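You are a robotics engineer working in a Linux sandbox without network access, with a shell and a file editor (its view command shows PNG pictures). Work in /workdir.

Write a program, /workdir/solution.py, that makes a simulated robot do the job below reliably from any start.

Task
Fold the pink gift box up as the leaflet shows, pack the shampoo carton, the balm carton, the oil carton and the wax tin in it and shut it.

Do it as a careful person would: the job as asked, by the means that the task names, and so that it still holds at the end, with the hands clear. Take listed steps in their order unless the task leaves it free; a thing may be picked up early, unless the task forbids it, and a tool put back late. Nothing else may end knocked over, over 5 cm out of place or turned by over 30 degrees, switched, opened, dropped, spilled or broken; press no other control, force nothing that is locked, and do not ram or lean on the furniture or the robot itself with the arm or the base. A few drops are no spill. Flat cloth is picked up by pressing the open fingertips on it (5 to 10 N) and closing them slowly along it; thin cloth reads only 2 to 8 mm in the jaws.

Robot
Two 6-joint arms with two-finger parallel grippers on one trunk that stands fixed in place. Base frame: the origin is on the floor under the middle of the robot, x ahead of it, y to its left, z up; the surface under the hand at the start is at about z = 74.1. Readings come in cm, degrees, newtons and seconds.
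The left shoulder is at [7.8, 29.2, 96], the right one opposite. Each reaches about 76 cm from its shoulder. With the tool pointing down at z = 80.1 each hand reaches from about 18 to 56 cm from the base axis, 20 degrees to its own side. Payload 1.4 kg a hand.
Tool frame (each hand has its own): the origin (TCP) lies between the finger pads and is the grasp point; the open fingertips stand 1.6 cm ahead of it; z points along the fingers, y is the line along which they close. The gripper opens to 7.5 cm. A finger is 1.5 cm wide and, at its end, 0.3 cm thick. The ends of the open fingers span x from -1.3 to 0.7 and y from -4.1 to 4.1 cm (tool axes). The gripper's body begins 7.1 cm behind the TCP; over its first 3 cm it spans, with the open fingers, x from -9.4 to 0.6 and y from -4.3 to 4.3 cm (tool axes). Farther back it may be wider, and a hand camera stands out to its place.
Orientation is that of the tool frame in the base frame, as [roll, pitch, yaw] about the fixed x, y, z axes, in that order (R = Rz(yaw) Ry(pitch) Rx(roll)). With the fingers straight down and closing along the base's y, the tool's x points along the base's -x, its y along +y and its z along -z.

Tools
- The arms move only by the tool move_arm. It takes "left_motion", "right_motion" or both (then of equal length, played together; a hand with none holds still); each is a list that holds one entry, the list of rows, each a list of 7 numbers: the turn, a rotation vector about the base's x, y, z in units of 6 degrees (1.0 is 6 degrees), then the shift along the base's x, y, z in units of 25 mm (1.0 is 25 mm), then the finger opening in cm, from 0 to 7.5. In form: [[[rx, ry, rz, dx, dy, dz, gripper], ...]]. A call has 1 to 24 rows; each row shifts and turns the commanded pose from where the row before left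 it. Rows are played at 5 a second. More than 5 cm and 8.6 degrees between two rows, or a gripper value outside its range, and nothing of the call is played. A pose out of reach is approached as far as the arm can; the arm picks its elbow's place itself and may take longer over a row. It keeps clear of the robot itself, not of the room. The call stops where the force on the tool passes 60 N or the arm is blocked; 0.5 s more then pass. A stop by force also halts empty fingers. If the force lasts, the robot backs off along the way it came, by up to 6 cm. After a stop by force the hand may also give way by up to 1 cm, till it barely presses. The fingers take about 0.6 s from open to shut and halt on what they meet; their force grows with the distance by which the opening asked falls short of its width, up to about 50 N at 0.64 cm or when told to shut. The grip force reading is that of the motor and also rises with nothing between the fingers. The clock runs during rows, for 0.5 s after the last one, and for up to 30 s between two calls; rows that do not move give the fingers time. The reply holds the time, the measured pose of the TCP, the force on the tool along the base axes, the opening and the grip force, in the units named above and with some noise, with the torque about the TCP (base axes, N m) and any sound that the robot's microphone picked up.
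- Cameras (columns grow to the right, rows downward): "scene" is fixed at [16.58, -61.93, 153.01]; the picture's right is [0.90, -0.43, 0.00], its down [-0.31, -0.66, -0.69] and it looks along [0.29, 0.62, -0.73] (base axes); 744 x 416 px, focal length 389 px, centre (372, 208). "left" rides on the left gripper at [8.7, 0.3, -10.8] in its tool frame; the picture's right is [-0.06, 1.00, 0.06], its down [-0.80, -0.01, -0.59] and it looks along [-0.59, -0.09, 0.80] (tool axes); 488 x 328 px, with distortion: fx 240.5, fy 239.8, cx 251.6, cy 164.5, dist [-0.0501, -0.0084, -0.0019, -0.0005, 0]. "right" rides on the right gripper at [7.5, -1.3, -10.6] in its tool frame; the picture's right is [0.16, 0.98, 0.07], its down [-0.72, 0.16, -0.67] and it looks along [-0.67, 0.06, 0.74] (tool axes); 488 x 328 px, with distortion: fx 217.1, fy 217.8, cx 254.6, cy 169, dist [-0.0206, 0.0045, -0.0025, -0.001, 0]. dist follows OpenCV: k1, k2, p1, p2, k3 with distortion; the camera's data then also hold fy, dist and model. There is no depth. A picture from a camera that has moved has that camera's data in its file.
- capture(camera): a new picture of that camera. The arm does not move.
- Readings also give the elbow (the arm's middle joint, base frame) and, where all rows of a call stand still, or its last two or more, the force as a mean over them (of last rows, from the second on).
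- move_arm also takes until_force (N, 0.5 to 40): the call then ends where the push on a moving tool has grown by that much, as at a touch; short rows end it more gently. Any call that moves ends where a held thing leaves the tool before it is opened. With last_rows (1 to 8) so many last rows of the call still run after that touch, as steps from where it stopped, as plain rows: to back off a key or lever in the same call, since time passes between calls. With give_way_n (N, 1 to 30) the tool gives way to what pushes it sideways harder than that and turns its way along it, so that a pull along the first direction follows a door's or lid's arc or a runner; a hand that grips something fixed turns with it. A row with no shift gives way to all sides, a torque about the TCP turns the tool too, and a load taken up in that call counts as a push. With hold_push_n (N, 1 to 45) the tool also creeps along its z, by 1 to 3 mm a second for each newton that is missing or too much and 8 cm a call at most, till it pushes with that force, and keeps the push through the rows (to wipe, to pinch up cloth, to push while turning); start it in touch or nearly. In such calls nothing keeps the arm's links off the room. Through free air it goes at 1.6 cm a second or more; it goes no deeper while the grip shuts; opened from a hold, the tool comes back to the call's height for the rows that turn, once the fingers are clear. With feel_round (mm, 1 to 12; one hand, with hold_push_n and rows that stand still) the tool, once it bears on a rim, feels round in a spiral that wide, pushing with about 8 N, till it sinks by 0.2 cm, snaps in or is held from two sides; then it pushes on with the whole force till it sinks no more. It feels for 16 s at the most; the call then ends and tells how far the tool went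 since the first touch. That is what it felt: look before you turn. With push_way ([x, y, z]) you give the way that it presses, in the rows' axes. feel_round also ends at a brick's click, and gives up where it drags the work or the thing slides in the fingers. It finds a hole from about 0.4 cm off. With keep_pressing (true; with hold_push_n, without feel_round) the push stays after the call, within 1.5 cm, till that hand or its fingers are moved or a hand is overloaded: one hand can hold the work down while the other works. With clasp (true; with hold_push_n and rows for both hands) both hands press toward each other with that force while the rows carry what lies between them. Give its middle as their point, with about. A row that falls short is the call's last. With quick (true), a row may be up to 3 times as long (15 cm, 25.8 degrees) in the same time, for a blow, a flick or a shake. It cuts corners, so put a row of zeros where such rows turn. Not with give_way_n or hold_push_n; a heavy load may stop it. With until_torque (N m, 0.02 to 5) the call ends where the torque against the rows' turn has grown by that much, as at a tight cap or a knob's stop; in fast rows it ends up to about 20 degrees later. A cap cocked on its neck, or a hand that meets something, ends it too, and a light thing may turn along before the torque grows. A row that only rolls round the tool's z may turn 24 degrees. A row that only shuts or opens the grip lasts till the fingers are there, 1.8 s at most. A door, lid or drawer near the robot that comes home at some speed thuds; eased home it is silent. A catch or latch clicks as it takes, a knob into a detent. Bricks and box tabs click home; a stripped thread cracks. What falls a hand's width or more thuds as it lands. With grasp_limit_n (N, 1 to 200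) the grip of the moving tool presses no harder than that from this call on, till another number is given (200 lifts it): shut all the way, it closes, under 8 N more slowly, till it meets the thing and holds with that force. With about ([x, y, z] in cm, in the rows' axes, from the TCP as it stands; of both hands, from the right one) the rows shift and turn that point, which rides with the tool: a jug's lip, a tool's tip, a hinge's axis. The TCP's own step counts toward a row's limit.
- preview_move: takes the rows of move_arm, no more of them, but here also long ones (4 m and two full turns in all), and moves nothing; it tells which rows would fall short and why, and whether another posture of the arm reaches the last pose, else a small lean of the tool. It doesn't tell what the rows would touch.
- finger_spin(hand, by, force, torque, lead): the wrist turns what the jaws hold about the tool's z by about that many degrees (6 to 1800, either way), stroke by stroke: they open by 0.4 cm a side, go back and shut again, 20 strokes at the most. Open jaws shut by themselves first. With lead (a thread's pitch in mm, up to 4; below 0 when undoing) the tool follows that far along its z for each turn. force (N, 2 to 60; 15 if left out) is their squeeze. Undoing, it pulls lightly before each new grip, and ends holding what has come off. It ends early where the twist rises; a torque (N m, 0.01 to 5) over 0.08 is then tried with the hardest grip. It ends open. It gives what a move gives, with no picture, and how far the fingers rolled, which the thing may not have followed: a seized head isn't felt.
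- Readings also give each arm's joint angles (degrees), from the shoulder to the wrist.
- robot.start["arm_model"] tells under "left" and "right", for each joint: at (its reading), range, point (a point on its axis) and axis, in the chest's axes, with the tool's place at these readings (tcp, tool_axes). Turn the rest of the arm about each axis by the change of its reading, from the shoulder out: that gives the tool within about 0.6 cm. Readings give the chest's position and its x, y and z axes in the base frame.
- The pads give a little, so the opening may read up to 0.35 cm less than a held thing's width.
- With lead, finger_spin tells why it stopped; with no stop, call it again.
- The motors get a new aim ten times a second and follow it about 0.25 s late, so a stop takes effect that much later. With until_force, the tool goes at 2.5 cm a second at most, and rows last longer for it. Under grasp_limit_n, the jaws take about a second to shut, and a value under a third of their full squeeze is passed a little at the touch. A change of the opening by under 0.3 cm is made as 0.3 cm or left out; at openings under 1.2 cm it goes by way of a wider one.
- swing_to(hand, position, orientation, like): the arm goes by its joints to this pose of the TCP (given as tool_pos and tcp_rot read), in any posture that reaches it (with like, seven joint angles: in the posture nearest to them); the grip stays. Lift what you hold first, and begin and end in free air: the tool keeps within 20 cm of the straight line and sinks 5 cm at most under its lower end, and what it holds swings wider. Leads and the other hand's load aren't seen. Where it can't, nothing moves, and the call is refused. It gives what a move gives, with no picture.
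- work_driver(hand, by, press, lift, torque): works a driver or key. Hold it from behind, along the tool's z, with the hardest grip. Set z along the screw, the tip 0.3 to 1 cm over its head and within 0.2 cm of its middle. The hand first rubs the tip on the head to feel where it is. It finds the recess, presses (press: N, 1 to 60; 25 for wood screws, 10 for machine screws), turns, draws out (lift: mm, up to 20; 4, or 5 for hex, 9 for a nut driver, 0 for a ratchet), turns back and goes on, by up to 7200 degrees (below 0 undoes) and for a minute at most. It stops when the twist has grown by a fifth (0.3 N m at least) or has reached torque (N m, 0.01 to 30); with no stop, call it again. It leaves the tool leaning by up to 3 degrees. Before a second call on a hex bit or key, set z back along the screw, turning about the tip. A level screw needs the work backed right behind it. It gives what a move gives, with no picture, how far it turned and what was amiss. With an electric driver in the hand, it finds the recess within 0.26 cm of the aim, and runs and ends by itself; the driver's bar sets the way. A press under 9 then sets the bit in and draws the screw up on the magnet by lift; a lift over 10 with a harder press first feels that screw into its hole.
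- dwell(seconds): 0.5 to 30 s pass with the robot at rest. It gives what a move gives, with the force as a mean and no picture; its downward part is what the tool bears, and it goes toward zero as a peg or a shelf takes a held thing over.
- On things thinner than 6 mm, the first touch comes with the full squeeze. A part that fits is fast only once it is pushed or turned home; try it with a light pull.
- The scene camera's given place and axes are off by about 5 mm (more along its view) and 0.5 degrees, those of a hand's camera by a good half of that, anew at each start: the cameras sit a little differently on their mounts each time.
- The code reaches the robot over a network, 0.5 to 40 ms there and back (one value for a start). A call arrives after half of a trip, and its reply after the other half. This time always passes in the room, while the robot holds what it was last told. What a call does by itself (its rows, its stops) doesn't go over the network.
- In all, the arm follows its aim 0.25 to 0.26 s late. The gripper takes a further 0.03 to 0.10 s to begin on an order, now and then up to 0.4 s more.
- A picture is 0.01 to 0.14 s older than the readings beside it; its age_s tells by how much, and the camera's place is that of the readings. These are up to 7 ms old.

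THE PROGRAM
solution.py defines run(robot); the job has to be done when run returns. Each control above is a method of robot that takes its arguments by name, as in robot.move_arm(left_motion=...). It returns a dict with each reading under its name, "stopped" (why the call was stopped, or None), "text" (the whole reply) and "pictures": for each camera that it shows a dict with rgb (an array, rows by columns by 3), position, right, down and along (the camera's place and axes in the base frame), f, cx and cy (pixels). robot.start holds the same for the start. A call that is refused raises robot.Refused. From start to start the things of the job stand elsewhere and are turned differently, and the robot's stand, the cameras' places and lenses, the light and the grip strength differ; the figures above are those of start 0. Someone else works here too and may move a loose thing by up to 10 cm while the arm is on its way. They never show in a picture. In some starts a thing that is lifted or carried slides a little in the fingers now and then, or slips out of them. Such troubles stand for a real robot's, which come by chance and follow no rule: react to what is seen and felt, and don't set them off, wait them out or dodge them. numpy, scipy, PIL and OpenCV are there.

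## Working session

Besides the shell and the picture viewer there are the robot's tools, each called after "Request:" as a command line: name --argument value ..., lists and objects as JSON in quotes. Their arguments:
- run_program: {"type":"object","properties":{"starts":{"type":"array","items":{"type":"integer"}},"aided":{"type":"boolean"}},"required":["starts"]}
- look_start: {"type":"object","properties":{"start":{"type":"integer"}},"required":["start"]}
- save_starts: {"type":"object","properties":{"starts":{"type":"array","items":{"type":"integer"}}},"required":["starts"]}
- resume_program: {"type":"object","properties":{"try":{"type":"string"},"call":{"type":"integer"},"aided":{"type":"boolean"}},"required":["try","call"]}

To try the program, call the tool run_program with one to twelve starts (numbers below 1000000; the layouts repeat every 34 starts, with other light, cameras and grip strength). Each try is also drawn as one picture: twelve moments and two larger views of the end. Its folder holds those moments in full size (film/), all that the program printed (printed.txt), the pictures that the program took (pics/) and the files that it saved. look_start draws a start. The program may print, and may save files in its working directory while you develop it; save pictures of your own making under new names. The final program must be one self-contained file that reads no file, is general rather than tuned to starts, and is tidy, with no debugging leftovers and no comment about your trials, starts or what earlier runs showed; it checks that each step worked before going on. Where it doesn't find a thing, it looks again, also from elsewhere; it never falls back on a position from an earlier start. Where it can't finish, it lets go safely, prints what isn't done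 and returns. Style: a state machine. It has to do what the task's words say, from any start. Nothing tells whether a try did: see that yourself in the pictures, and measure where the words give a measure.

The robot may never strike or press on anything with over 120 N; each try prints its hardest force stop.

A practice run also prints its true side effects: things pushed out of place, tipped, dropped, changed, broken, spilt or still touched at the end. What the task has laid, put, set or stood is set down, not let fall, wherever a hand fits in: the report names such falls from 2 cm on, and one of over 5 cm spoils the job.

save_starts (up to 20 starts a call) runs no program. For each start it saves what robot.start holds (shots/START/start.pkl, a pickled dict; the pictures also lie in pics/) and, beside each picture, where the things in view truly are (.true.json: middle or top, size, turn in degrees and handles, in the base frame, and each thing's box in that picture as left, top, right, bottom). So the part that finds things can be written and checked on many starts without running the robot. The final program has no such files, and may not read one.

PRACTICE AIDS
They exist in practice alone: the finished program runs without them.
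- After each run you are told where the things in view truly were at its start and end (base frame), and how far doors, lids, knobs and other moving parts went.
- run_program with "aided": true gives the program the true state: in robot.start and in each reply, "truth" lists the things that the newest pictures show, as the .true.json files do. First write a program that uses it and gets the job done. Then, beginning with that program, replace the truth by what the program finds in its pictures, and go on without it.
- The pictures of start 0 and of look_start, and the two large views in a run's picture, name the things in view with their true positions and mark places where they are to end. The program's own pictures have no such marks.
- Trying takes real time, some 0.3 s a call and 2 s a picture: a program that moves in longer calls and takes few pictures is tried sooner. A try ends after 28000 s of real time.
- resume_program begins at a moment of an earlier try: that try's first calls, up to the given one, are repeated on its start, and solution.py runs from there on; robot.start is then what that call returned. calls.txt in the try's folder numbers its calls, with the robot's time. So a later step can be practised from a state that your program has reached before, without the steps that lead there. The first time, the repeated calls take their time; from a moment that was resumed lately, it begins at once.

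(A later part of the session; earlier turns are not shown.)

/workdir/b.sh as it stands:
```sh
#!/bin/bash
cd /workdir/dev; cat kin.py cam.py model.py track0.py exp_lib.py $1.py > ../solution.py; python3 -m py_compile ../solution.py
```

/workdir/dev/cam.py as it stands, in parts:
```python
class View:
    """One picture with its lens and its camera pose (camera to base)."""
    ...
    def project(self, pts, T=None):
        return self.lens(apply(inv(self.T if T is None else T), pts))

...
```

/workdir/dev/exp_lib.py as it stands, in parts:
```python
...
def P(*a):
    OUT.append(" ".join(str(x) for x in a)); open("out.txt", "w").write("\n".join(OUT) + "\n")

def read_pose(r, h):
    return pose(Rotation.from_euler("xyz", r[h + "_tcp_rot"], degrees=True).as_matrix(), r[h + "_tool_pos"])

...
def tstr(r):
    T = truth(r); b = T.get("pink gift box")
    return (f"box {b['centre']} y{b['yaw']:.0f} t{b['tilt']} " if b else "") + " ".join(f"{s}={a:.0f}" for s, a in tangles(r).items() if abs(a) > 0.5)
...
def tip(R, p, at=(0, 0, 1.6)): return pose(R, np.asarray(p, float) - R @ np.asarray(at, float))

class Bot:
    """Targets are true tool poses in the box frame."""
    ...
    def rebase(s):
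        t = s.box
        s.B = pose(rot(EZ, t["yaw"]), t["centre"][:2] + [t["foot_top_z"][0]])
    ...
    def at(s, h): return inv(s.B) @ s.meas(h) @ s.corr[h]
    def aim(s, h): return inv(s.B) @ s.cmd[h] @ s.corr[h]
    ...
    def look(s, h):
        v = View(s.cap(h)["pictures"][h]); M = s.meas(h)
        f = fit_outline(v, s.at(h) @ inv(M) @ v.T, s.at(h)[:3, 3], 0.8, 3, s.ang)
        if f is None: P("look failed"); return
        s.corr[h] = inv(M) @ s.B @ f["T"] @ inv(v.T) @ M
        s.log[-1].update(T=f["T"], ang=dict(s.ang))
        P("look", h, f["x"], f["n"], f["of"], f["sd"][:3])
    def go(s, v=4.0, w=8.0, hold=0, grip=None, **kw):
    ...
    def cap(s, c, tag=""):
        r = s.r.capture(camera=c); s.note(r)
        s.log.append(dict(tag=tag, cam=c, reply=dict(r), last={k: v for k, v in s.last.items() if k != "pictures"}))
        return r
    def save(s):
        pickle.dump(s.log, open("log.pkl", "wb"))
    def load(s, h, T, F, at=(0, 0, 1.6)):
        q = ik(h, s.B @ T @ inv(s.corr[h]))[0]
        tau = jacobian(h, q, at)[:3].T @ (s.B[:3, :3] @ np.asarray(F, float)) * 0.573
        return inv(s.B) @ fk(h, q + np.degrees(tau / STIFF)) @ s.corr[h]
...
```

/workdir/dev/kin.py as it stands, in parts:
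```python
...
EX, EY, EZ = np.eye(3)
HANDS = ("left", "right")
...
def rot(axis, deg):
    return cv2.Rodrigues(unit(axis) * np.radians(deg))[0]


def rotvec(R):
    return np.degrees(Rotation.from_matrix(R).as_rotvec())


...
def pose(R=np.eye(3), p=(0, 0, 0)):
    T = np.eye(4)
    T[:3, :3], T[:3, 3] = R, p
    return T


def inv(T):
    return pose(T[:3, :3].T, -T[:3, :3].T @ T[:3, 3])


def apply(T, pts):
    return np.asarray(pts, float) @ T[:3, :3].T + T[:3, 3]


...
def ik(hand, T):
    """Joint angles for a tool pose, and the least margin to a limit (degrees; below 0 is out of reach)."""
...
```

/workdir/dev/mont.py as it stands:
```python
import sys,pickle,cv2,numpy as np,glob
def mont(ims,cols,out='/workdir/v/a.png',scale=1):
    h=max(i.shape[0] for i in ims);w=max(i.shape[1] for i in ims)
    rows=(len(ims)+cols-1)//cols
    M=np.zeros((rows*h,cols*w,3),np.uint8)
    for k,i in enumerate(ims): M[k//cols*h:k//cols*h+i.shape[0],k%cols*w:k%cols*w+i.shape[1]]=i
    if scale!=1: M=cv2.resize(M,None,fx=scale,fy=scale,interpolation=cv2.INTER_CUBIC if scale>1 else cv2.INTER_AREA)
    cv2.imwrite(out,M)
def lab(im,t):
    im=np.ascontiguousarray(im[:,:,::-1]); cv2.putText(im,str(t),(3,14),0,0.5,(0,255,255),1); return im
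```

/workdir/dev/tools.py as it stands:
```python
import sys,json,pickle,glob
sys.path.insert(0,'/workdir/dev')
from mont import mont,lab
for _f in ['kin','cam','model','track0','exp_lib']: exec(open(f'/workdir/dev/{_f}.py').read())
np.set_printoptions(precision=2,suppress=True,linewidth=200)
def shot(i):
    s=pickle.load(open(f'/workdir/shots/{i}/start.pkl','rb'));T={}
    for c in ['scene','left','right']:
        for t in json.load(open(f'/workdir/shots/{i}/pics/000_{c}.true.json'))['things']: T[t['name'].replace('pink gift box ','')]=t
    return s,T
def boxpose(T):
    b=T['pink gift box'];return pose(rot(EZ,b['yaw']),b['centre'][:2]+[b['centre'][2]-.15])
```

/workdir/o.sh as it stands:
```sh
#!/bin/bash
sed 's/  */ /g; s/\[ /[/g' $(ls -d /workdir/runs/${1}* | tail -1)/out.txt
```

```bash
cd /workdir; cat > /tmp/f.py <<'E'
exec(open('dev/tools.py').read())
import itertools
def marg(h,T):
    q,m=ik(h,T); return min(m,(q[2]-35))
def best(B,s,maxlean):
    r=[]
    for h,c,lean,y in itertools.product(HANDS,(90,-90),np.linspace(-maxlean,maxlean,5),(-5,0,5)):
        m=min(marg(h,B@tip(rot(EY,-s*phi)@rot(EX,lean)@rot(EZ,c)@D,(s*x,y,z))) for phi,x,z in((-6,11.5,0),(25,9.5,1.5),(0,10,6)))
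        r.append((round(m),h[0],c,lean,y))
    return max(r)
for i in range(34):
    s,T=shot(i);B=boxpose(T);b=T['pink gift box']
    print(i,b['centre'][:2],b['yaw'],*[' '.join(str(x) for x in best(B,sg,30))+' |' for sg in(-1,1)])
E
python3 /tmp/f.py
```

```text
0 [38.3, 9.2] -1.0 50 r 90 30.0 -5 | 30 l -90 -30.0 5 |
1 [50.0, -9.0] -7.0 34 r 90 30.0 0 | -21 r 90 30.0 -5 |
2 [42.8, 0.7] 31.0 57 l -90 -30.0 0 | 52 l -90 -30.0 5 |
3 [49.9, -13.9] -13.0 41 r 90 30.0 0 | -1 r -90 30.0 -5 |
4 [42.9, -15.9] 40.0 33 r 90 -30.0 5 | 32 l -90 -30.0 5 |
5 [40.0, -7.2] -10.0 44 r 90 30.0 5 | 37 r 90 30.0 -5 |
6 [50.7, 5.0] 0.0 25 l -90 -30.0 5 | -26 l 90 -30.0 5 |
7 [42.9, -13.0] -7.0 38 r 90 30.0 5 | 23 r -90 30.0 -5 |
8 [53.9, -14.6] 36.0 21 r 90 -30.0 0 | -21 l -90 -30.0 5 |
9 [49.7, -18.2] 14.0 18 r -90 30.0 5 | -21 l 90 -30.0 5 |
10 [49.1, -3.3] -25.0 51 r 90 30.0 -5 | 14 r 90 30.0 -5 |
11 [43.3, 3.4] 14.0 51 l -90 -30.0 -5 | 24 l -90 -30.0 5 |
12 [43.2, -12.0] -9.0 41 r 90 30.0 5 | 22 r 90 30.0 -5 |
13 [43.0, -1.1] 48.0 60 l -90 -30.0 0 | 58 l -90 -30.0 5 |
14 [39.6, -3.4] -9.0 51 r 90 30.0 5 | 34 r 90 30.0 -5 |
15 [43.2, 0.6] 1.0 47 l -90 -30.0 0 | 11 l 90 -30.0 5 |
16 [52.4, -5.9] 18.0 26 l -90 -30.0 5 | -14 l 90 -30.0 5 |
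17 [39.1, 1.4] 8.0 51 l -90 -30.0 -5 | 33 l -90 -30.0 5 |
18 [45.5, -14.4] 0.0 37 r 90 30.0 5 | -4 r -90 30.0 0 |
19 [43.0, 1.0] -37.0 60 r 90 30.0 0 | 59 r 90 30.0 -5 |
20 [44.0, 4.1] 38.0 58 l -90 -30.0 0 | 54 l -90 -30.0 5 |
21 [47.1, -7.7] 7.0 34 l -90 -30.0 5 | -21 r -90 30.0 5 |
22 [44.0, 9.3] 171.0 -9 r 90 -30.0 5 | 45 r -90 -30.0 5 |
23 [48.4, -10.6] -14.0 45 r 90 30.0 0 | 12 r -90 30.0 -5 |
24 [43.6, -4.5] 24.0 54 l -90 -30.0 5 | 29 l -90 -30.0 5 |
25 [39.8, -5.1] 8.0 51 l -90 -30.0 0 | 18 l -90 -30.0 5 |
26 [42.6, 0.8] 26.0 55 l -90 -30.0 0 | 45 l -90 -30.0 5 |
27 [50.4, -15.5] 12.0 18 r -90 30.0 5 | -21 l 90 -30.0 5 |
28 [42.4, -10.6] -15.0 44 r 90 30.0 5 | 34 r 90 30.0 -5 |
29 [40.8, -14.3] 41.0 39 l -90 -30.0 5 | 47 l -90 -30.0 5 |
30 [48.2, -3.1] 20.0 52 l -90 -30.0 5 | 2 l -90 -30.0 5 |
31 [47.2, -1.2] -2.0 37 r 90 30.0 -5 | -21 r 90 30.0 -5 |
32 [39.2, -4.1] 13.0 53 l -90 -30.0 0 | 32 l -90 -30.0 5 |
33 [44.7, -6.8] -2.0 43 r 90 30.0 5 | 8 r -90 30.0 -5 |
```

```bash
cd /workdir; cat > dev/e8.py <<'E'
import re
def main(robot):
    b = Bot(robot); b.B = np.eye(4); b.quiet = True
    rng = np.random.default_rng(1)
    b.go(left=pose(D, (34, 32, 95)), right=pose(D, (34, -32, 95)), grip=3)
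    def row(A, B, g): return [float(x) for x in list(rotvec(B[:3, :3] @ A[:3, :3].T) / 6) + list((B[:3, 3] - A[:3, 3]) / 2.5)] + [g]
    def rnd(h, p):
        s = 1 if h == "left" else -1
        a = rng.uniform(0, 360)
        return pose(rot(rot(EZ, a) @ EX, rng.uniform(0, 55)) @ rot(EZ, -s * 35 + rng.uniform(-110, 110)) @ D, p)
    S = []
    while len(S) < 560:
        if len(S) < 400:
            c = rng.uniform((30, -15, 78), (52, 15, 92))
            E = {h: rnd(h, c + rng.normal(0, (5, 1, 3)) + (0, -2 * s, 0)) for h, s in zip(HANDS, (1, -1))}
            path = {h: [pose(E[h][:3, :3], E[h][:3, 3] + (0, s * k * 0.8, 0)) for k in range(22, -1, -1)] for h, s in zip(HANDS, (1, -1))}
        else:
            h = HANDS[len(S) % 2]; s = 1 if h == "left" else -1
            E = rnd(h, rng.uniform((14, -10, 77), (22, 50, 100)) * (1, s, 1))
            path = {h: [pose(E[:3, :3], E[:3, 3] + (k * 1.0, 0, 0)) for k in range(22, -1, -1)]}
        if min(ik(h, T)[1] for h in path for T in path[h][:16:3]) < 3: continue
        g = {h: float(rng.choice([0, 7.5])) for h in path}
        try: r = robot.preview_move(**{h + "_motion": [[row(A, B, g[h]) for A, B in zip([b.cmd[h]] + path[h], path[h])]] for h in path})
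        except robot.Refused as e: P(e); continue
        S.append((path, g, r["text"]))
    pickle.dump(S, open("prev.pkl", "wb"))
    R = rot(EX, -50) @ rot(EZ, -90) @ D
    b.go(left=tip(R, (38, 24, 92), (8.5, 0, -10.8)), grip=7.5)
    for yaw in (0, 90):
        for g in (7.5, 0):
            b.go(right=pose(rot(EZ, yaw) @ D, (36 if yaw == 0 else 38, -4 if yaw == 0 else -6, 83)), grip=g, hold=3); b.cap("left"); b.cap("right")
    b.cap("scene")
    b.save()
E
./b.sh e8
```

```text
(no output)
```

Request:
run_program --starts '[15]' --aided true

```text
start 15: the program ran to its end; ended at 29 s after 576 calls; force stops 0; side effects: none; picture: runs/016_start15/film.png
truly, at the start (base frame, cm): pink gift box middle [43.2, 0.6, 73.3], turned 1.0 degrees; shampoo carton middle [47.1, 37.3, 74.3], turned 18.0 degrees; pink gift box inside top [43.2, 0.7, 73.5], turned 1.0 degrees; balm carton middle [61.7, -30.0, 74.3], turned 77.0 degrees; oil carton middle [29.0, -41.9, 74.3], turned 81.0 degrees; wax tin middle [27.2, 32.5, 74.3], turned -140.0 degrees; pink gift box left lid wing middle [32.3, 21.2, 73.3], turned to 0.0 degrees (shut 90.0, open 0.0); pink gift box lid middle [42.9, 21.1, 73.3], turned to 0.0 degrees (shut 90.0, open 0.0); pink gift box left back ear middle [31.5, 10.8, 73.3], turned to 0.0 degrees (shut 90.0, open 0.0); pink gift box back wall middle [43.0, 11.1, 73.3], turned to -0.0 degrees (shut 90.0, open 0.0); pink gift box left front ear middle [31.9, -10.4, 73.3], turned to -0.0 degrees (shut 90.0, open 0.0); pink gift box lid flap middle [42.7, 30.6, 73.3], turned to 0.0 degrees (shut 90.0, open 0.0); pink gift box wall top middle [43.5, -12.6, 73.3], turned to -0.0 degrees (shut 90.0, open 0.0); pink gift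 box inner wall middle [43.5, -15.3, 73.3], turned to 0.0 degrees (shut 90.0, open 0.0); pink gift box front wall middle [43.4, -10.0, 73.3], turned to -0.0 degrees (shut 90.0, open 0.0); pink gift box left side middle [31.7, 0.4, 73.3], turned to 0.0 degrees (shut 90.0, open 0.0)
truly, at the end (base frame, cm): pink gift box middle [43.2, 0.6, 73.3], turned 1.0 degrees; shampoo carton middle [47.1, 37.3, 74.3], turned 18.0 degrees; pink gift box inside top [43.2, 0.7, 73.5], turned 1.0 degrees; balm carton middle [61.7, -30.0, 74.3], turned 77.0 degrees; oil carton middle [29.0, -41.9, 74.3], turned 81.0 degrees; wax tin middle [27.2, 32.5, 74.3], turned -140.0 degrees; pink gift box front wall middle [43.4, -10.0, 73.3], turned to -0.0 degrees (shut 90.0, open 0.0); pink gift box left front ear middle [31.9, -10.4, 73.3], turned to -0.0 degrees (shut 90.0, open 0.0); pink gift box wall top middle [43.5, -12.6, 73.3], turned to -0.0 degrees (shut 90.0, open 0.0); pink gift box inner wall middle [43.5, -15.3, 73.3], turned to 0.0 degrees (shut 90.0, open 0.0); pink gift box left side middle [31.7, 0.4, 73.3], turned to 0.0 degrees (shut 90.0, open 0.0); pink gift box back wall middle [43.0, 11.1, 73.3], turned to -0.0 degrees (shut 90.0, open 0.0); pink gift box left back ear middle [31.5, 10.8, 73.3], turned to 0.0 degrees (shut 90.0, open 0.0); pink gift box right front ear middle [54.9, -10.0, 73.3], turned to -0.0 degrees (shut 90.0, open 0.0); pink gift box right side middle [54.7, 0.8, 73.3], turned to 0.0 degrees (shut 90.0, open 0.0); pink gift box lid middle [42.9, 21.1, 73.3], turned to 0.0 degrees (shut 90.0, open 0.0)
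truly, parts that move: pink gift box left lid wing turns from 90 (shut) to 0 (open) degrees: 0 at the start, 0 to 0 on the way, 0 at the end; pink gift box lid turns from 90 (shut) to 0 (open) degrees: 0 at the start, 0 to 0 on the way, 0 at the end; pink gift box left back ear turns from 90 (shut) to 0 (open) degrees: 0 at the start, 0 to 0 on the way, 0 at the end; pink gift box back wall turns from 90 (shut) to 0 (open) degrees: -0 at the start, -0 to -0 on the way, -0 at the end; pink gift box left front ear turns from 90 (shut) to 0 (open) degrees: -0 at the start, -0 to -0 on the way, -0 at the end; pink gift box lid flap turns from 90 (shut) to 0 (open) degrees: 0 at the start, 0 to 0 on the way, 0 at the end; pink gift box wall top turns from 90 (shut) to 0 (open) degrees: -0 at the start, -0 to -0 on the way, -0 at the end; pink gift box inner wall turns from 90 (shut) to 0 (open) degrees: 0 at the start, 0 to 0 on the way, 0 at the end
```

```bash
cd /workdir; ./o.sh; python3 - <<'E'
import pickle,glob,re,collections
S=pickle.load(open(sorted(glob.glob('runs/*/prev.pkl'))[-1],'rb'))
for i in (0,1,2,401,402): print(S[i][2][:600],'\n')
print(collections.Counter(m for s in S for m in re.findall(r'\(row \d+: ([^;]*);',s[2])))
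E
```

```text
left hand would fall short: row 20 (row 20: the arm would meet the other arm; short by 0.4 cm and 0.0 degrees; another posture of the arm reaches the last pose) 

left hand would fall short: row 11, 12, 13 (row 11: the arm would meet the other arm; short by 0.5 cm and 0.0 degrees; another posture of the arm reaches the last pose)
right hand would fall short: row 12, 13 (row 12: the arm would meet the other arm; short by 0.7 cm and 0.0 degrees; another posture of the arm reaches the last pose) 

left hand would fall short: row 21, 22, 23 (row 21: joint 4 at its end (1 is at the shoulder); short by 1.0 cm and 0.0 degrees; no clear posture reaches the last pose from here; it does with the tool turned by [-13.0, 5.0, -6.0] degrees about the base axes) 

every row is in reach 

every row is in reach 

Counter({'the arm would meet the other arm': 236, "the arm would meet the robot's body": 84, 'joint 4 at its end (1 is at the shoulder)': 44, "the arm can't take that pose from this posture": 13, 'joint 6 at its end (1 is at the shoulder)': 6, 'the arm is stretched': 3})sed: can't read /workdir/runs/016_start15/out.txt: No such file or directory
```

```bash
cd /workdir; python3 - <<'E'
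exec(open('dev/tools.py').read())
L=pickle.load(open('runs/016_start15/log.pkl','rb'))
ims=[]
for e in L:
    if e['cam']=='left':
        v=View(e['reply']['pictures']['left']); T=read_pose(e['last'],'right')
        c=v.project(apply(T,(-2,0,-7))).astype(int)
        im=(255*(v.rgb/255.)**0.6).astype(np.uint8)
        im=cv2.getRectSubPix(im,(200,230),(float(c[0]),float(c[1])))
        ims.append(lab(cv2.resize(im,None,fx=2.4,fy=2.4,interpolation=cv2.INTER_CUBIC)[::-1,::-1],''))
mont([ims[0],ims[1],ims[2]],3)
E
```

```text
(no output)
```

View /workdir/v/a.png

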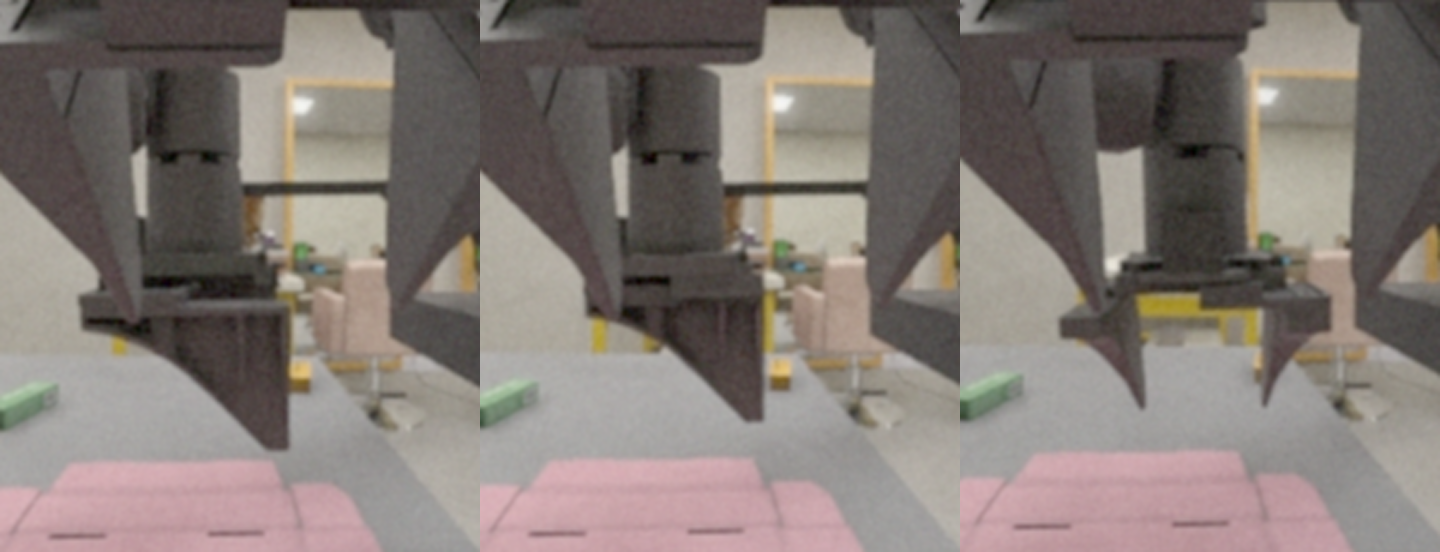

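```bash
cd /workdir; cat > /tmp/c.py <<'E'
exec(open('dev/tools.py').read())
import re
S=pickle.load(open('runs/016_start15/prev.pkl','rb'))
s0,_=shot(15)
CAM={h:(inv(read_pose(s0,h))@View(s0['pictures'][h]).T)[:3,3] for h in HANDS}; print(CAM)
def frames(hand,q):
    s = 1 if hand == "left" else -1
    A = pose(rot(EZ, -s * q[0]), (6, 30 * s, 96)) @ pose(rot(EY, q[1]), (2, 0, 0))
    B = A @ pose(rot(EY, q[2] - 90), (0, 0, 26.4))
    C = B @ pose(rot(EY, q[3] - 90), (24.5, 0, 6))
    return A,B,C
def balls(h,T,g):
    q,_=ik(h,T);A,B,C=frames(h,q);o=[]
    for sg in(1,-1):
        for n,x,y,z,r in(('tip',-.1,.1,1.1,.6),('f1',-1,.3,-1,1.4),('f2',-1.5,.8,-3.5,2),('f3',-4.2,.8,-4.2,1.8),('b1',-1.2,2,-6.3,2),('b2',-4.4,2,-6.3,2),('b3',-7.7,2,-6.3,2)):
            o.append((n,apply(T,(x,sg*(g/2+y),z)),r))
        for x in(-2,-6.8): o.append(('rail',apply(T,(x,sg*2.6,-8)),2))
    o+=[('m1',apply(T,(-4.4,0,-11.5)),3.2),('m2',apply(T,(-4.4,0,-16.6)),3.5),('cam',apply(T,CAM[h]+(1.2,0,-1.6)),1.5),('rod',apply(T,(CAM[h][0]*0.3,0,-13)),1),('rod',apply(T,(CAM[h][0]*0.7,0,-13)),1)]
    o+=[('j5',apply(C,(-4,0,-7.4)),3.3),('j4',apply(C,(0,0,0)),4),('j45',apply(C,(-3,0,-3.5)),3)]
    o+=[('fore',apply(B,(x,0,6)),3.3) for x in(4,8,12,16,20)]+[('elb',apply(B,(0,0,0)),4.5)]+[('up',apply(A,(0,0,z)),3.3) for z in(8,14,20)]
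    return [x[0] for x in o],np.array([x[1] for x in o]),np.array([x[2] for x in o])
res={};body=[]
for path,g,txt in S:
    m=re.findall(r'(left|right) hand would fall short: row [\d, ]+\(row (\d+): ([^;]*); short by ([\d.]+)',txt)
    if not m: continue
    h,k,why,sh=min(m,key=lambda x:int(x[1]));k=int(k)-1
    if k<1: continue
    if 'other arm' in why and len(path)==2:
        a,b=[balls(x,path[x][k],g[x]) for x in HANDS]
        d=np.linalg.norm(a[1][:,None]-b[1][None],axis=2)-a[2][:,None]-b[2][None]
        i,j=np.unravel_index(d.argmin(),d.shape)
        for n,gg in((a[0][i],g['left']),(b[0][j],g['right'])): res.setdefault(n+(str(gg) if n[0] in 'tfb' and n!='fore' else ''),[]).append(d.min())
    if 'body' in why:
        n,c,r=balls(h,path[h][k],g[h]);sel=[i for i in range(len(n)) if n[i] not in('up','elb','fore')]
        i=min(sel,key=lambda i:c[i,0]-r[i]);body.append((round(c[i,2]),round(abs(c[i,1])),round(c[i,0]-r[i],1),n[i]))
for n,v in sorted(res.items()): print(n,len(v),np.percentile(v,[0,10,50,90,100]))
print(' '.join(f'{z},{y}:{x}{n}' for z,y,x,n in sorted(body)))
E
python3 /tmp/c.py
```

```text
{'left': array([  8.44,   1.38, -10.73]), 'right': array([  8.4 ,  -0.29, -10.63])}
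b10.0 10 [-2.97 -2.86 -1.62  1.4   3.86]
b17.5 25 [-3.61 -2.52 -0.2   2.82  4.73]
b20.0 8 [-3.55 -3.37 -0.12  0.37  0.45]
b27.5 13 [-3.23 -3.12 -1.78  2.48  3.66]
b30.0 22 [-3.29 -3.05  0.34  1.68  3.38]
b37.5 45 [-3.61 -2.16  0.26  4.51  7.03]
cam 18 [-2.37 -1.37 -0.    4.9   5.59]
f10.0 1 [1.62 1.62 1.62 1.62 1.62]
f17.5 5 [-2.43 -2.19 -0.85  2.76  3.66]
f20.0 9 [-3.55 -3.35 -1.71  2.43  6.04]
f27.5 7 [-3.3  -3.26 -2.25 -1.01 -0.78]
f30.0 3 [-3.13 -2.82 -1.56 -0.6  -0.36]
f37.5 6 [-3.23 -3.1  -2.68 -1.68 -1.39]
fore 2 [0.48 0.53 0.76 0.99 1.05]
j4 5 [-0.26  0.73  4.85  5.29  5.59]
j5 3 [-2.45 -2.17 -1.04 -0.25 -0.05]
m1 10 [-2.49 -2.17 -1.02  0.28  1.35]
m2 18 [-0.65  0.08  2.96  5.06  5.3 ]
rail 41 [-3.08 -2.9   0.13  4.85  6.91]
rod 14 [-2.49 -1.99 -1.14  1.03  2.9 ]
tip0.0 1 [1.62 1.62 1.62 1.62 1.62]
tip7.5 2 [-1.71 -1.2   0.83  2.87  3.38]
79,9:13.3b1 79,35:16.4tip 81,6:13.3b3 81,33:12.2b3 84,23:16.3b3 84,30:15.9cam 85,17:14.8cam 85,39:15.4cam 86,3:15.6b1 86,17:13.4cam 86,41:14.5cam 87,4:14.8j5 87,17:14.1cam 87,30:13.0cam 88,1:14.2b3 88,32:8.3cam 88,38:12.6b1 89,8:14.7rail 90,0:5.7cam 90,0:8.9cam 91,1:8.1b3 91,7:13.3j5 91,15:10.9cam 91,18:9.5b3 92,0:12.1cam 92,1:12.8j5 92,8:7.2cam 92,29:9.5cam 92,39:9.2cam 92,40:8.2cam 93,5:12.5j5 93,35:10.9j5 94,3:10.0b3 94,22:8.9j5 95,22:5.7b3 95,27:10.7cam 96,2:13.0j5 96,5:7.0cam 96,34:8.4j5 97,11:7.6cam 97,19:6.4cam 97,38:7.4cam 97,50:9.6cam 98,1:13.3j5 98,5:9.2j5 98,8:9.7cam 98,17:15.3cam 98,19:5.6cam 98,19:10.2j4 99,1:10.6j5 99,14:9.4cam 99,21:5.7cam 99,27:10.8cam 99,31:7.0b1 100,27:10.8j5 100,30:7.5b3 100,30:9.8cam 101,13:11.0j4 101,19:10.0j4 103,25:5.4j5 103,35:14.3j4 105,12:4.5j4 105,39:9.9cam 106,0:5.6j4 106,6:8.8j4 108,31:0.6j4 112,2:-1.9j4
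```

```bash
cd /workdir; sed -i '/^res={}/,$d' /tmp/c.py; cat /tmp/c.py > /tmp/c2.py; cat >> /tmp/c2.py <<'E'
n=0
cur={'left':pose(D,(34,32,95)),'right':pose(D,(34,-32,95))}
def dist(a,b):
    d=np.linalg.norm(a[1][:,None]-b[1][None],axis=2)-a[2][:,None]-b[2][None];i,j=np.unravel_index(d.argmin(),d.shape);return d.min(),a[0][i]+'/'+b[0][j]
for path,g,txt in S[:26]:
    m=re.findall(r'(left|right) hand would fall short: row ([\d, ]+)\(row (\d+): ([^;]*); short by ([\d.]+)',txt)
    d=[dist(*[balls(x,path[x][k],g[x]) for x in HANDS]) for k in range(23)]
    print(' '.join(f'{x[0]:.0f}' for x in d[::2]),[(x[0][0],x[1].replace(' ',''),x[3][-6:],d[int(x[2])-1][1],round(d[int(x[2])-1][0])) for x in m])
E
python3 /tmp/c2.py
```

```text
{'left': array([  8.44,   1.38, -10.73]), 'right': array([  8.4 ,  -0.29, -10.63])}
22 19 16 12 9 6 3 1 -1 -2 -2 -3 [('l', '20', 'er arm', 'f2/b3', -3)]
18 14 11 8 5 3 0 -1 -3 -5 -7 -6 [('l', '11,12,13', 'er arm', 'b1/b1', 3), ('r', '12,13', 'er arm', 'b1/b1', 1)]
18 15 12 9 6 3 1 -1 -2 -3 -3 -3 [('l', '21,22,23', 'ulder)', 'b2/f2', -3)]
20 17 15 13 10 8 6 4 2 1 1 -2 []
12 10 7 5 3 0 -2 -4 -5 -6 -5 -3 [('l', '9', 'er arm', 'b2/b1', 3)]
15 12 9 7 4 2 -1 -2 -3 -4 -4 -4 []
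9 6 5 3 2 0 -1 -2 -1 1 3 2 []
28 25 22 19 16 13 10 8 5 2 -0 -3 []
15 12 9 6 3 1 -3 -2 -3 -5 -5 -5 []
17 15 12 9 6 4 1 -1 -3 -5 -5 -5 []
20 17 14 11 8 5 3 1 0 -1 -3 -3 []
17 14 11 8 5 2 -0 -2 -3 -3 -4 -5 []
14 11 8 6 4 1 -2 -1 2 1 -1 -2 []
20 17 14 10 7 5 2 1 0 -1 -2 -3 [('l', '21,22,23', 'er arm', 'rod/m1', -2), ('r', '22,23', 'er arm', 'rod/m1', -4)]
23 19 16 13 10 7 4 1 -2 -3 -3 -4 [('l', '20,21,22', 'er arm', 'f3/b1', -3), ('r', '21,22', 'er arm', 'b1/rail', -3)]
18 15 12 10 7 4 2 -1 -2 -1 -1 -2 [('l', '12,13,14', 'er arm', 'b1/rail', 3), ('r', '13,14', 'er arm', 'b1/rail', 2)]
23 20 17 14 11 7 4 2 -0 -2 -3 -3 [('l', '23', 'er arm', 'rail/f2', -3)]
16 13 11 8 6 4 3 1 -2 -3 -3 -1 [('l', '22,23', 'ulder)', 'j5/cam', -2)]
16 13 10 8 6 3 1 -1 -3 -4 -4 -5 [('r', '19,20,21,22,23', 'ulder)', 'rail/m1', -4)]
17 14 11 8 5 2 -0 -3 -3 -4 -3 -2 [('l', '18,19,20', 'er arm', 'b2/f2', -4), ('r', '19,20', 'er arm', 'b1/b2', -4)]
14 11 8 5 2 1 -2 -2 -3 -3 -3 -3 [('l', '11,12', 'er arm', 'b3/b3', 1), ('r', '10,11,23', 'er arm', 'b3/b2', 2)]
14 11 8 5 3 0 -1 -2 -3 -3 -4 -4 []
23 20 17 14 11 8 5 2 -1 -2 -4 -4 [('l', '21,22,23', 'ulder)', 'm2/m2', -4)]
12 9 6 4 2 -0 -2 -3 -2 -3 -4 -3 [('l', '13', 'er arm', 'cam/m1', -2), ('r', '22,23', 'osture', 'm1/b2', -3)]
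15 12 9 6 4 1 -1 -3 -4 -3 -5 -3 []
26 23 20 17 14 11 8 5 2 -1 -2 -2 []
```

```bash
cd /workdir; cat /tmp/c.py > /tmp/c2.py; cat >> /tmp/c2.py <<'E'
def dist(a,b):
    d=np.linalg.norm(a[1][:,None]-b[1][None],axis=2)-a[2][:,None]-b[2][None];i,j=np.unravel_index(d.argmin(),d.shape);return d.min(),a[0][i]+'/'+b[0][j]
cur={'left':pose(D,(34,32,95)),'right':pose(D,(34,-32,95))}
o=[]
for path,g,txt in S[:400]:
    m=re.findall(r'(left|right) hand would fall short: row ([\d, ]+)\(row (\d+): ([^;]*); short by ([\d.]+)',txt)
    if not m: continue
    x=min(m,key=lambda x:int(x[2]));k=int(x[2])-1
    if 'other' not in x[3] or k<1: continue
    d=dist(*[balls(h,path[h][k],3) for h in HANDS]); d2=dist(*[balls(h,path[h][k] if h==x[0] else cur[h],3) for h in HANDS])
    o.append((round(d[0],1),d[1],x[0][0],x[1].replace(' ',''),round(d2[0])))
o.sort(reverse=True);print(len(o),np.percentile([x[0] for x in o],[10,30,50,70,90]))
for x in o[:22]: print(*x)
E
python3 /tmp/c2.py
```

```text
{'left': array([  8.44,   1.38, -10.73]), 'right': array([  8.4 ,  -0.29, -10.63])}
134 [-2.8  -1.4   0.05  1.51  4.58]
8.8 b3/b3 l 2 42
6.9 b1/b1 l 11,12,13 35
6.6 b3/f2 r 15,16 14
5.8 b3/m2 l 5,6,7 30
5.7 cam/m2 l 16,17,18 41
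5.6 cam/j4 l 10 40
5.3 b3/m2 r 5,6 38
5.3 b3/b1 l 8,9,10 32
5.2 cam/m2 l 10,11,12 29
5.1 b3/m2 l 8,9,10 31
4.9 m2/cam l 10,11,12,19,20,21,22,23 13
4.8 m2/cam l 8,9,10 25
4.8 j4/j4 l 5,6,7 35
4.7 m2/b3 l 11,12,13 22
4.3 rod/b1 l 11 19
4.2 m2/b3 l 6 29
4.2 b3/j5 l 9 20
4.1 m2/b3 l 3,4,5,19,20,21,22,23 32
4.1 b3/b3 l 7,8,9 24
3.9 m2/b1 l 10,11,12 36
3.9 b3/m2 l 3,4,5,23 26
3.9 b1/m1 r 9,10 22
```

```bash
cd /workdir; cat >> dev/exp_lib.py <<'E'

import itertools
def marg(b, h, T):
    q, m = ik(h, b.B @ T @ inv(b.corr[h])); return min(m, q[2] - 32)
def other(h): return "left" if h == "right" else "right"
def park(b, h):
    s = 1 if h == "left" else -1
    T = b.aim(h).copy(); T[2, 3] = max(T[2, 3], 10)
    b.go(**{h: [T, inv(b.B) @ pose(D, (32, 34 * s, 92))]})

def ratchet(b, s, N=20, F=14, tilts=(22, 24, 24, 24, 24)):
    def ori(phi): return rot(EY, -s * phi) @ rot(EX, lean) @ rot(EZ, c) @ D
    r = []
    for h, c, l, y in itertools.product(HANDS, (90, -90), (0, 12, 25), (-5, 0, 5)):
        lean = l * np.sign(c)
        r.append((min(25, *[marg(b, h, tip(ori(phi), (s * x, y, z))) for phi, x, z in ((-6, 11.5, 0), (25, 9.5, 1.5), (0, 10, 6))]) - 0.1 * l - 0.2 * abs(y), h, c, lean, y))
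    m, h, c, lean, y = max(r); P("side", s, max(r))
    park(b, other(h))
    k = np.sign(ori(0)[0, 1] * s)
    def pt(w): return (0.4, k * w / 2, 1.6)
    def go(T, **kw): return b.go(**{h: T}, **kw)
    def st(tag):
        g = b.last[h + "_grip_width"]
        P("  ", tag, "phi %.1f" % np.degrees(np.arcsin(k * b.at(h)[2, 1])), apply(b.at(h), pt(-g)), np.array(b.last[h + "_ft_force"]).round(0), g, b.last[h + "_gripper_force"], tstr(b.last))
    go(tip(ori(-7), (s * 15, y, 8), pt(7.5)), grip=7.5)
    go(tip(ori(-7), (s * 15, y, 4), pt(7.5)), hold=1)
    b.look(h)
    go(tip(ori(-7), (s * 15, y, 0.7), pt(7.5)), v=1)
    go(tip(ori(-7), (s * 15, y, -0.6), pt(7.5)), v=0.5)
    z0 = apply(b.at(h), pt(7.5))[2]
    go(tip(ori(-7), (s * 12.8, y, z0 - 0.4), pt(7.5)), v=0.5); st("push")
    x0 = apply(b.at(h), pt(7.5))[0] - s * 7.5
    def T(phi, w): return b.load(h, tip(ori(phi), (x0, y, z0 + 0.3), pt(-w)), (0, 0, -N), pt(-w))
    w = 7.5
    for phi in tilts:
        go(T(-3.5, w), w=5, v=1); st("level")
        go(T(-3.5, w - 0.3), grip=w - 2, hold=2, grasp_limit_n=7); st("pinch")
        w = b.last[h + "_grip_width"]
        go(T(3, w), w=5)
        go(T(phi, w - 0.5), grip=w - 2.5, w=5, grasp_limit_n=F); st("tilt")
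        w = b.last[h + "_grip_width"]
        if b.ang["side" + "-+"[s > 0]] > 60: break
        w = min(7.5, w + 1.6)
        go(T(phi, w), grip=w, hold=1)
    for phi in (15, 20, 25):
        go(T(phi, 3), grip=1.0, v=0.4, hold=3); st("over")
        go(T(phi, 5), grip=5, v=0.4, hold=2); st("open")
    b.cap(h)
    go(tip(ori(10), (x0, y, 0.5), pt(-5)), v=1)
    go(tip(ori(10), (x0, y, 8), pt(-5)), v=2); st("off")
    b.cap("scene"); b.rebase()
E
cat > dev/e9.py <<'E'
def main(robot):
    b = Bot(robot)
    b.look("left"); b.look("right"); b.quiet = True
    ratchet(b, 1); ratchet(b, -1)
    b.save()
E
./b.sh e9
```

```text
(no output)
```

Request:
run_program --starts '[14]' --aided true

```text
start 14: the program ran to its end; ended at 115 s after 87 calls; force stops 0; side effects: none; picture: runs/017_start14/film.png
truly, at the start (base frame, cm): pink gift box middle [39.6, -3.4, 74.2], turned -9.0 degrees; shampoo carton middle [37.3, -35.5, 75.2], turned -90.0 degrees; pink gift box inside top [39.6, -3.3, 74.4], turned -9.0 degrees; balm carton middle [54.0, 34.3, 75.1], turned 18.0 degrees; oil carton middle [52.1, -31.5, 75.1], turned -6.0 degrees; wax tin middle [44.3, 46.0, 75.2], turned -179.0 degrees; pink gift box left lid wing middle [32.6, 18.8, 74.2], turned to 0.0 degrees (shut 90.0, open 0.0); pink gift box lid middle [42.9, 16.8, 74.2], turned to 0.0 degrees (shut 90.0, open 0.0); pink gift box left back ear middle [29.9, 8.8, 74.2], turned to 0.0 degrees (shut 90.0, open 0.0); pink gift box lid flap middle [44.4, 26.3, 74.2], turned to 0.0 degrees (shut 90.0, open 0.0); pink gift box back wall middle [41.3, 7.0, 74.2], turned to -0.0 degrees (shut 90.0, open 0.0); pink gift box left front ear middle [26.5, -12.2, 74.2], turned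 to -0.0 degrees (shut 90.0, open 0.0); pink gift box wall top middle [37.5, -16.5, 74.2], turned to -0.0 degrees (shut 90.0, open 0.0); pink gift box right lid wing middle [53.3, 15.5, 74.2], turned to 0.0 degrees (shut 90.0, open 0.0); pink gift box front wall middle [37.9, -13.8, 74.2], turned to -0.0 degrees (shut 90.0, open 0.0); pink gift box inner wall middle [37.0, -19.1, 74.2], turned to 0.0 degrees (shut 90.0, open 0.0)
truly, at the end (base frame, cm): pink gift box middle [40.4, -3.6, 74.2], turned -10.0 degrees; shampoo carton middle [37.3, -35.5, 75.2], turned -90.0 degrees; pink gift box inside top [40.5, -3.5, 74.4], turned -10.0 degrees; balm carton middle [54.0, 34.3, 75.1], turned 18.0 degrees; oil carton middle [52.1, -31.5, 75.1], turned -6.0 degrees; wax tin middle [44.3, 46.0, 75.2], turned -179.0 degrees; pink gift box left side middle [29.2, -1.6, 75.0], turned to 17.5 degrees (shut 90.0, open 0.0); pink gift box left back ear middle [31.0, 8.7, 74.9], turned to 0.0 degrees (shut 90.0, open 0.0); pink gift box left front ear middle [27.4, -12.2, 74.9], turned to 0.0 degrees (shut 90.0, open 0.0); pink gift box back wall middle [42.3, 6.7, 74.2], turned to -0.0 degrees (shut 90.0, open 0.0); pink gift box front wall middle [38.6, -14.0, 74.2], turned to 0.2 degrees (shut 90.0, open 0.0); pink gift box wall top middle [38.1, -16.6, 74.3], turned to -0.0 degrees (shut 90.0, open 0.0); pink gift box inner wall middle [37.7, -19.2, 74.3], turned to -0.0 degrees (shut 90.0, open 0.0); pink gift box left lid wing middle [33.7, 18.7, 74.2], turned to 0.0 degrees (shut 90.0, open 0.0); pink gift box lid flap middle [45.7, 26.0, 74.2], turned to 0.0 degrees (shut 90.0, open 0.0); pink gift box right side middle [51.8, -5.6, 74.2], turned to 0.1 degrees (shut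 90.0, open 0.0)
truly, parts that move: pink gift box left lid wing turns from 90 (shut) to 0 (open) degrees: 0 at the start, 0 to 0 on the way, 0 at the end; pink gift box lid turns from 90 (shut) to 0 (open) degrees: 0 at the start, -0.1 to 0 on the way, 0 at the end; pink gift box left back ear turns from 90 (shut) to 0 (open) degrees: 0 at the start, 0 to 0 on the way, 0 at the end; pink gift box lid flap turns from 90 (shut) to 0 (open) degrees: 0 at the start, 0 to 0 on the way, 0 at the end; pink gift box back wall turns from 90 (shut) to 0 (open) degrees: -0 at the start, -0 to 0.1 on the way, -0 at the end; pink gift box left front ear turns from 90 (shut) to 0 (open) degrees: -0 at the start, -0 to -0 on the way, 0 at the end; pink gift box wall top turns from 90 (shut) to 0 (open) degrees: -0 at the start, -0 to -0 on the way, -0 at the end; pink gift box right lid wing turns from 90 (shut) to 0 (open) degrees: 0 at the start, 0 to 0 on the way, 0 at the end
```

```bash
cd /workdir; ./o.sh
```

```text
look left [-0.24 -0.17 0.36 -1.03 -1.89 1.13] 253 296 [0.09 0.1 0.1 ]
look right [0.57 -0.96 -0.16 -4.84 1.57 0.87] 314 348 [0.16 0.12 0.15]
side 1 (21.5, 'right', 90, np.int64(25), -5)
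look right [-0.97 -1.19 -0.12 -2.23 6.73 1.77] 204 215 [0.03 0.07 0.08]
 push phi -4.6 [6.62 -5.02 1.06] [2. 1. 0.] 7.49 0.0 box [39.6, -3.4, 74.2] y-9 t0 
 level phi -1.9 [6.8 -5.64 -0.02] [-1. 2. 20.] 7.46 0.0 box [39.6, -3.4, 74.2] y-9 t0 
 pinch phi -2.0 [6.87 -5.66 -0.02] [-1. 0. 20.] 6.94 7.3 box [39.7, -3.4, 74.2] y-9 t0 
 tilt phi 18.1 [6.01 -5.58 0.29] [1. 0. 23.] 4.48 0.1 box [39.7, -3.4, 74.2] y-9 t0 
 level phi -1.4 [6.85 -5.75 0.09] [-5. 0. 21.] 6.05 0.1 box [39.7, -3.4, 74.2] y-9 t0 
 pinch phi -0.6 [7.32 -5.67 0.06] [-1. -0. 19.] 5.54 5.4 box [39.7, -3.4, 74.2] y-9 t0 
 tilt phi 21.1 [6.41 -5.57 0.29] [-1. 2. 24.] 3.07 0.0 box [39.7, -3.4, 74.2] y-9 t0 
 level phi -1.1 [7.19 -5.77 0.04] [-4. -0. 20.] 4.64 0.0 box [39.7, -3.4, 74.2] y-9 t0 
 pinch phi -0.9 [7.4 -5.72 0.03] [1. 0. 20.] 4.42 4.5 box [39.7, -3.4, 74.2] y-9 t0 
 tilt phi 21.4 [6.56 -5.55 0.3 ] [0. -1. 21.] 1.98 0.0 box [39.7, -3.4, 74.2] y-9 t0 
 level phi -0.7 [7.33 -5.74 0.07] [-1. 0. 19.] 3.58 0.1 box [39.7, -3.4, 74.2] y-9 t0 
 pinch phi -0.8 [7.35 -5.7 0.06] [1. 1. 19.] 3.46 10.0 box [39.7, -3.4, 74.2] y-9 t0 
 tilt phi 21.7 [6.61 -5.56 0.31] [-1. 2. 21.] 0.96 0.0 box [39.7, -3.4, 74.2] y-9 t0 
 level phi -0.7 [7.36 -5.76 0.04] [-0. 0. 19.] 2.53 0.0 box [39.7, -3.4, 74.2] y-9 t0 
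 pinch phi -0.9 [7.54 -5.73 0.04] [1. 1. 18.] 2.11 4.1 box [39.7, -3.4, 74.2] y-9 t0 
 tilt phi 22.4 [6.71 -5.47 0.27] [0. 2. 21.] 0.0 15.2 box [39.7, -3.5, 74.2] y-9 t0 
 over phi 14.7 [7.08 -5.71 0.18] [0. 0. 22.] 0.93 0.1 box [39.7, -3.4, 74.2] y-9 t0 
 open phi 16.7 [7.03 -5.62 0.27] [1. 1. 20.] 4.96 0.0 box [39.7, -3.5, 74.2] y-9 t0 
 over phi 18.8 [6.92 -5.62 0.25] [-0. 1. 22.] 0.9 0.1 box [39.7, -3.5, 74.2] y-9 t0 
 open phi 21.3 [6.93 -5.61 0.33] [2. -1. 22.] 4.96 0.1 box [39.6, -3.5, 74.2] y-9 t0 
 over phi 23.7 [6.81 -5.57 0.32] [-0. 1. 21.] 1.12 0.1 box [39.7, -3.5, 74.2] y-9 t0 
 open phi 26.0 [6.82 -5.58 0.39] [1. 2. 20.] 4.9 0.0 box [39.7, -3.5, 74.2] y-9 t0 
 off phi 9.9 [6.61 -5.31 7.77] [1. 1. -0.] 4.99 0.1 box [39.0, -3.4, 74.2] y-10 t0 
side -1 (25.0, 'right', 90, np.int64(0), 0)
look right [2.09 -0.76 -0.06 -1.54 -2.76 2.2 ] 116 123 [0.06 0.07 0.12]
 push phi -6.3 [-5.76 -0.02 0.82] [-1. -0. 0.] 7.49 0.6 box [39.3, -3.5, 74.2] y-10 t0 
 level phi -0.9 [-6.38 0.05 -0.46] [1. 0. 18.] 7.49 0.6 box [39.3, -3.5, 74.2] y-10 t0 
 pinch phi -1.1 [-6.67 0.03 -0.42] [1. 2. 17.] 7.07 9.6 box [39.3, -3.5, 74.2] y-10 t0 
 tilt phi 21.7 [-6.11 -0.24 -1.2 ] [-3. -0. 14.] 6.46 4.0 box [39.4, -3.5, 74.2] y-10 t0 side-=36
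 level phi -1.0 [-6.78 -0.05 -0.44] [0. 5. 18.] 7.46 0.0 box [39.6, -3.5, 74.2] y-10 t0 side-=13
 pinch phi -1.1 [-6.86 -0.06 -0.46] [-1. 2. 20.] 6.98 5.8 box [39.5, -3.5, 74.2] y-10 t0 side-=13
 tilt phi 24.1 [-6.69 -0.26 -1.3 ] [-3. -0. 13.] 5.25 3.0 box [40.1, -3.5, 74.2] y-10 t0 side-=39
 level phi 0.2 [-7.34 -0.08 -0.49] [-1. 3. 19.] 6.78 0.1 box [40.3, -3.6, 74.2] y-10 t0 side-=17
 pinch phi -1.6 [-7.36 -0.03 -0.43] [2. 4. 18.] 4.99 1.8 box [40.2, -3.6, 74.2] y-10 t0 side-=17
 tilt phi 25.5 [-7.04 -0.39 -1.33] [-3. -0. 15.] 4.19 16.2 box [40.6, -3.6, 74.2] y-10 t0 side-=46
 level phi 1.0 [-7.58 -0.12 -0.48] [-2. 3. 20.] 5.76 0.0 box [40.6, -3.6, 74.2] y-10 t0 side-=16
 pinch phi -0.6 [-7.65 -0.13 -0.44] [-2. 4. 18.] 4.35 6.7 box [40.6, -3.6, 74.2] y-10 t0 side-=15
 tilt phi 26.1 [-7.01 -0.44 -1.42] [-6. 0. 15.] 4.29 14.3 box [40.6, -3.6, 74.2] y-10 t0 side-=44
 level phi 1.1 [-7.63 -0.14 -0.49] [-1. 5. 20.] 5.86 0.0 box [40.6, -3.6, 74.2] y-10 t0 side-=17
 pinch phi -0.6 [-7.67 -0.12 -0.42] [0. 3. 18.] 4.32 15.7 box [40.6, -3.6, 74.2] y-10 t0 side-=16
 tilt phi 25.9 [-7. -0.41 -1.39] [-3. 2. 17.] 4.26 10.3 box [40.6, -3.6, 74.2] y-10 t0 side-=45
 over phi 17.6 [-7.22 -0.36 -1.05] [-2. 1. 14.] 2.88 0.0 box [40.5, -3.6, 74.2] y-10 t0 side-=18
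 open phi 18.6 [-7.27 -0.31 -1.07] [0. 2. 16.] 4.93 0.0 box [40.5, -3.6, 74.2] y-10 t0 side-=18
 over phi 21.1 [-7.3 -0.41 -1.2 ] [0. 3. 12.] 1.02 0.1 box [40.4, -3.6, 74.2] y-10 t0 side-=18
 open phi 23.7 [-7.41 -0.37 -1.27] [-3. 1. 13.] 4.96 0.1 box [40.4, -3.6, 74.2] y-10 t0 side-=18
 over phi 26.3 [-7.43 -0.52 -1.43] [-5. -0. 14.] 1.12 0.1 box [40.3, -3.6, 74.2] y-10 t0 side-=18
 open phi 29.0 [-7.53 -0.41 -1.47] [-1. 1. 14.] 4.86 0.1 box [40.3, -3.6, 74.2] y-10 t0 side-=18
 off phi 10.6 [-5.76 -0.01 7.74] [-1. -0. -1.] 4.96 0.0 box [40.4, -3.6, 74.2] y-10 t0 side-=18
```

```bash
cd /workdir; cat > dev/e10.py <<'E'
def main(robot):
    b = Bot(robot); b.quiet = True
    b.cap("right"); b.look("left"); b.look("right")
    Z = rot(EZ, 90) @ D
    def ori(beta): return rot(EY, -beta) @ rot(EX, 25) @ Z
    y = -4; at = (0.3, 0.3, 1.6)
    b.go(right=tip(ori(15), (-15.5, y, 5), at), grip=0)
    RL = rot(EX, -40) @ rot(EZ, -25) @ D
    b.go(left=tip(RL, (1, 6, 4)), grip=0, hold=1)
    b.look("left")
    H = tip(RL, (1, 6, 0.5))
    b.go(left=H, v=1)
    b.go(left=b.load("left", H, (-2, 0, -18)), v=1)
    b.look("right")
    def st(tag):
        P("  ", tag, apply(b.at("right"), at), np.array(b.last["right_ft_force"]).round(1), tstr(b.last))
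    def step(beta, x, z, F=(0, 0, 0), hold=0):
        b.go(right=b.load("right", tip(ori(beta), (x, y, z), at), F, at), v=0.7, w=5, hold=hold); st(f"{beta} {x} {z}")
    step(15, -15, 0.2)
    step(15, -13.3, 0.3, (7, 0, 0))
    step(15, -12.6, 1.6, (8, 0, 4))
    step(15, -11.6, 2.2, (8, 0, 2), 3)
    step(15, -14, 1.5)
    step(15, -11.6, 2.2, (7, 0, 2))
    step(10, -9.8, 2.8, (7, 0, 0), 3)
    step(10, -13, 2.3)
    for x, z, F in ((-8.5, 3.2, (7, 0, -2)), (-7.5, 3.2, (6, 0, -3)), (-6.5, 2.8, (5, 0, -5)), (-6, 2, (3, 0, -7)), (-5.6, 1, (1, 0, -9))):
        step(5, -9.8, 3, (3, 0, 0))
        step(0, x, z, F, 3); b.cap("right")
        step(5, -9.8, 3.5)
        step(5, -13, 3)
    robot.dwell(seconds=30); P(tstr(b.cap("scene")))
    b.save()
E
./b.sh e10; tail -3 runs/017_start14/calls.txt
```

```text
85 113.5 s move_arm
86 114.8 s move_arm
87 114.9 s capture
```

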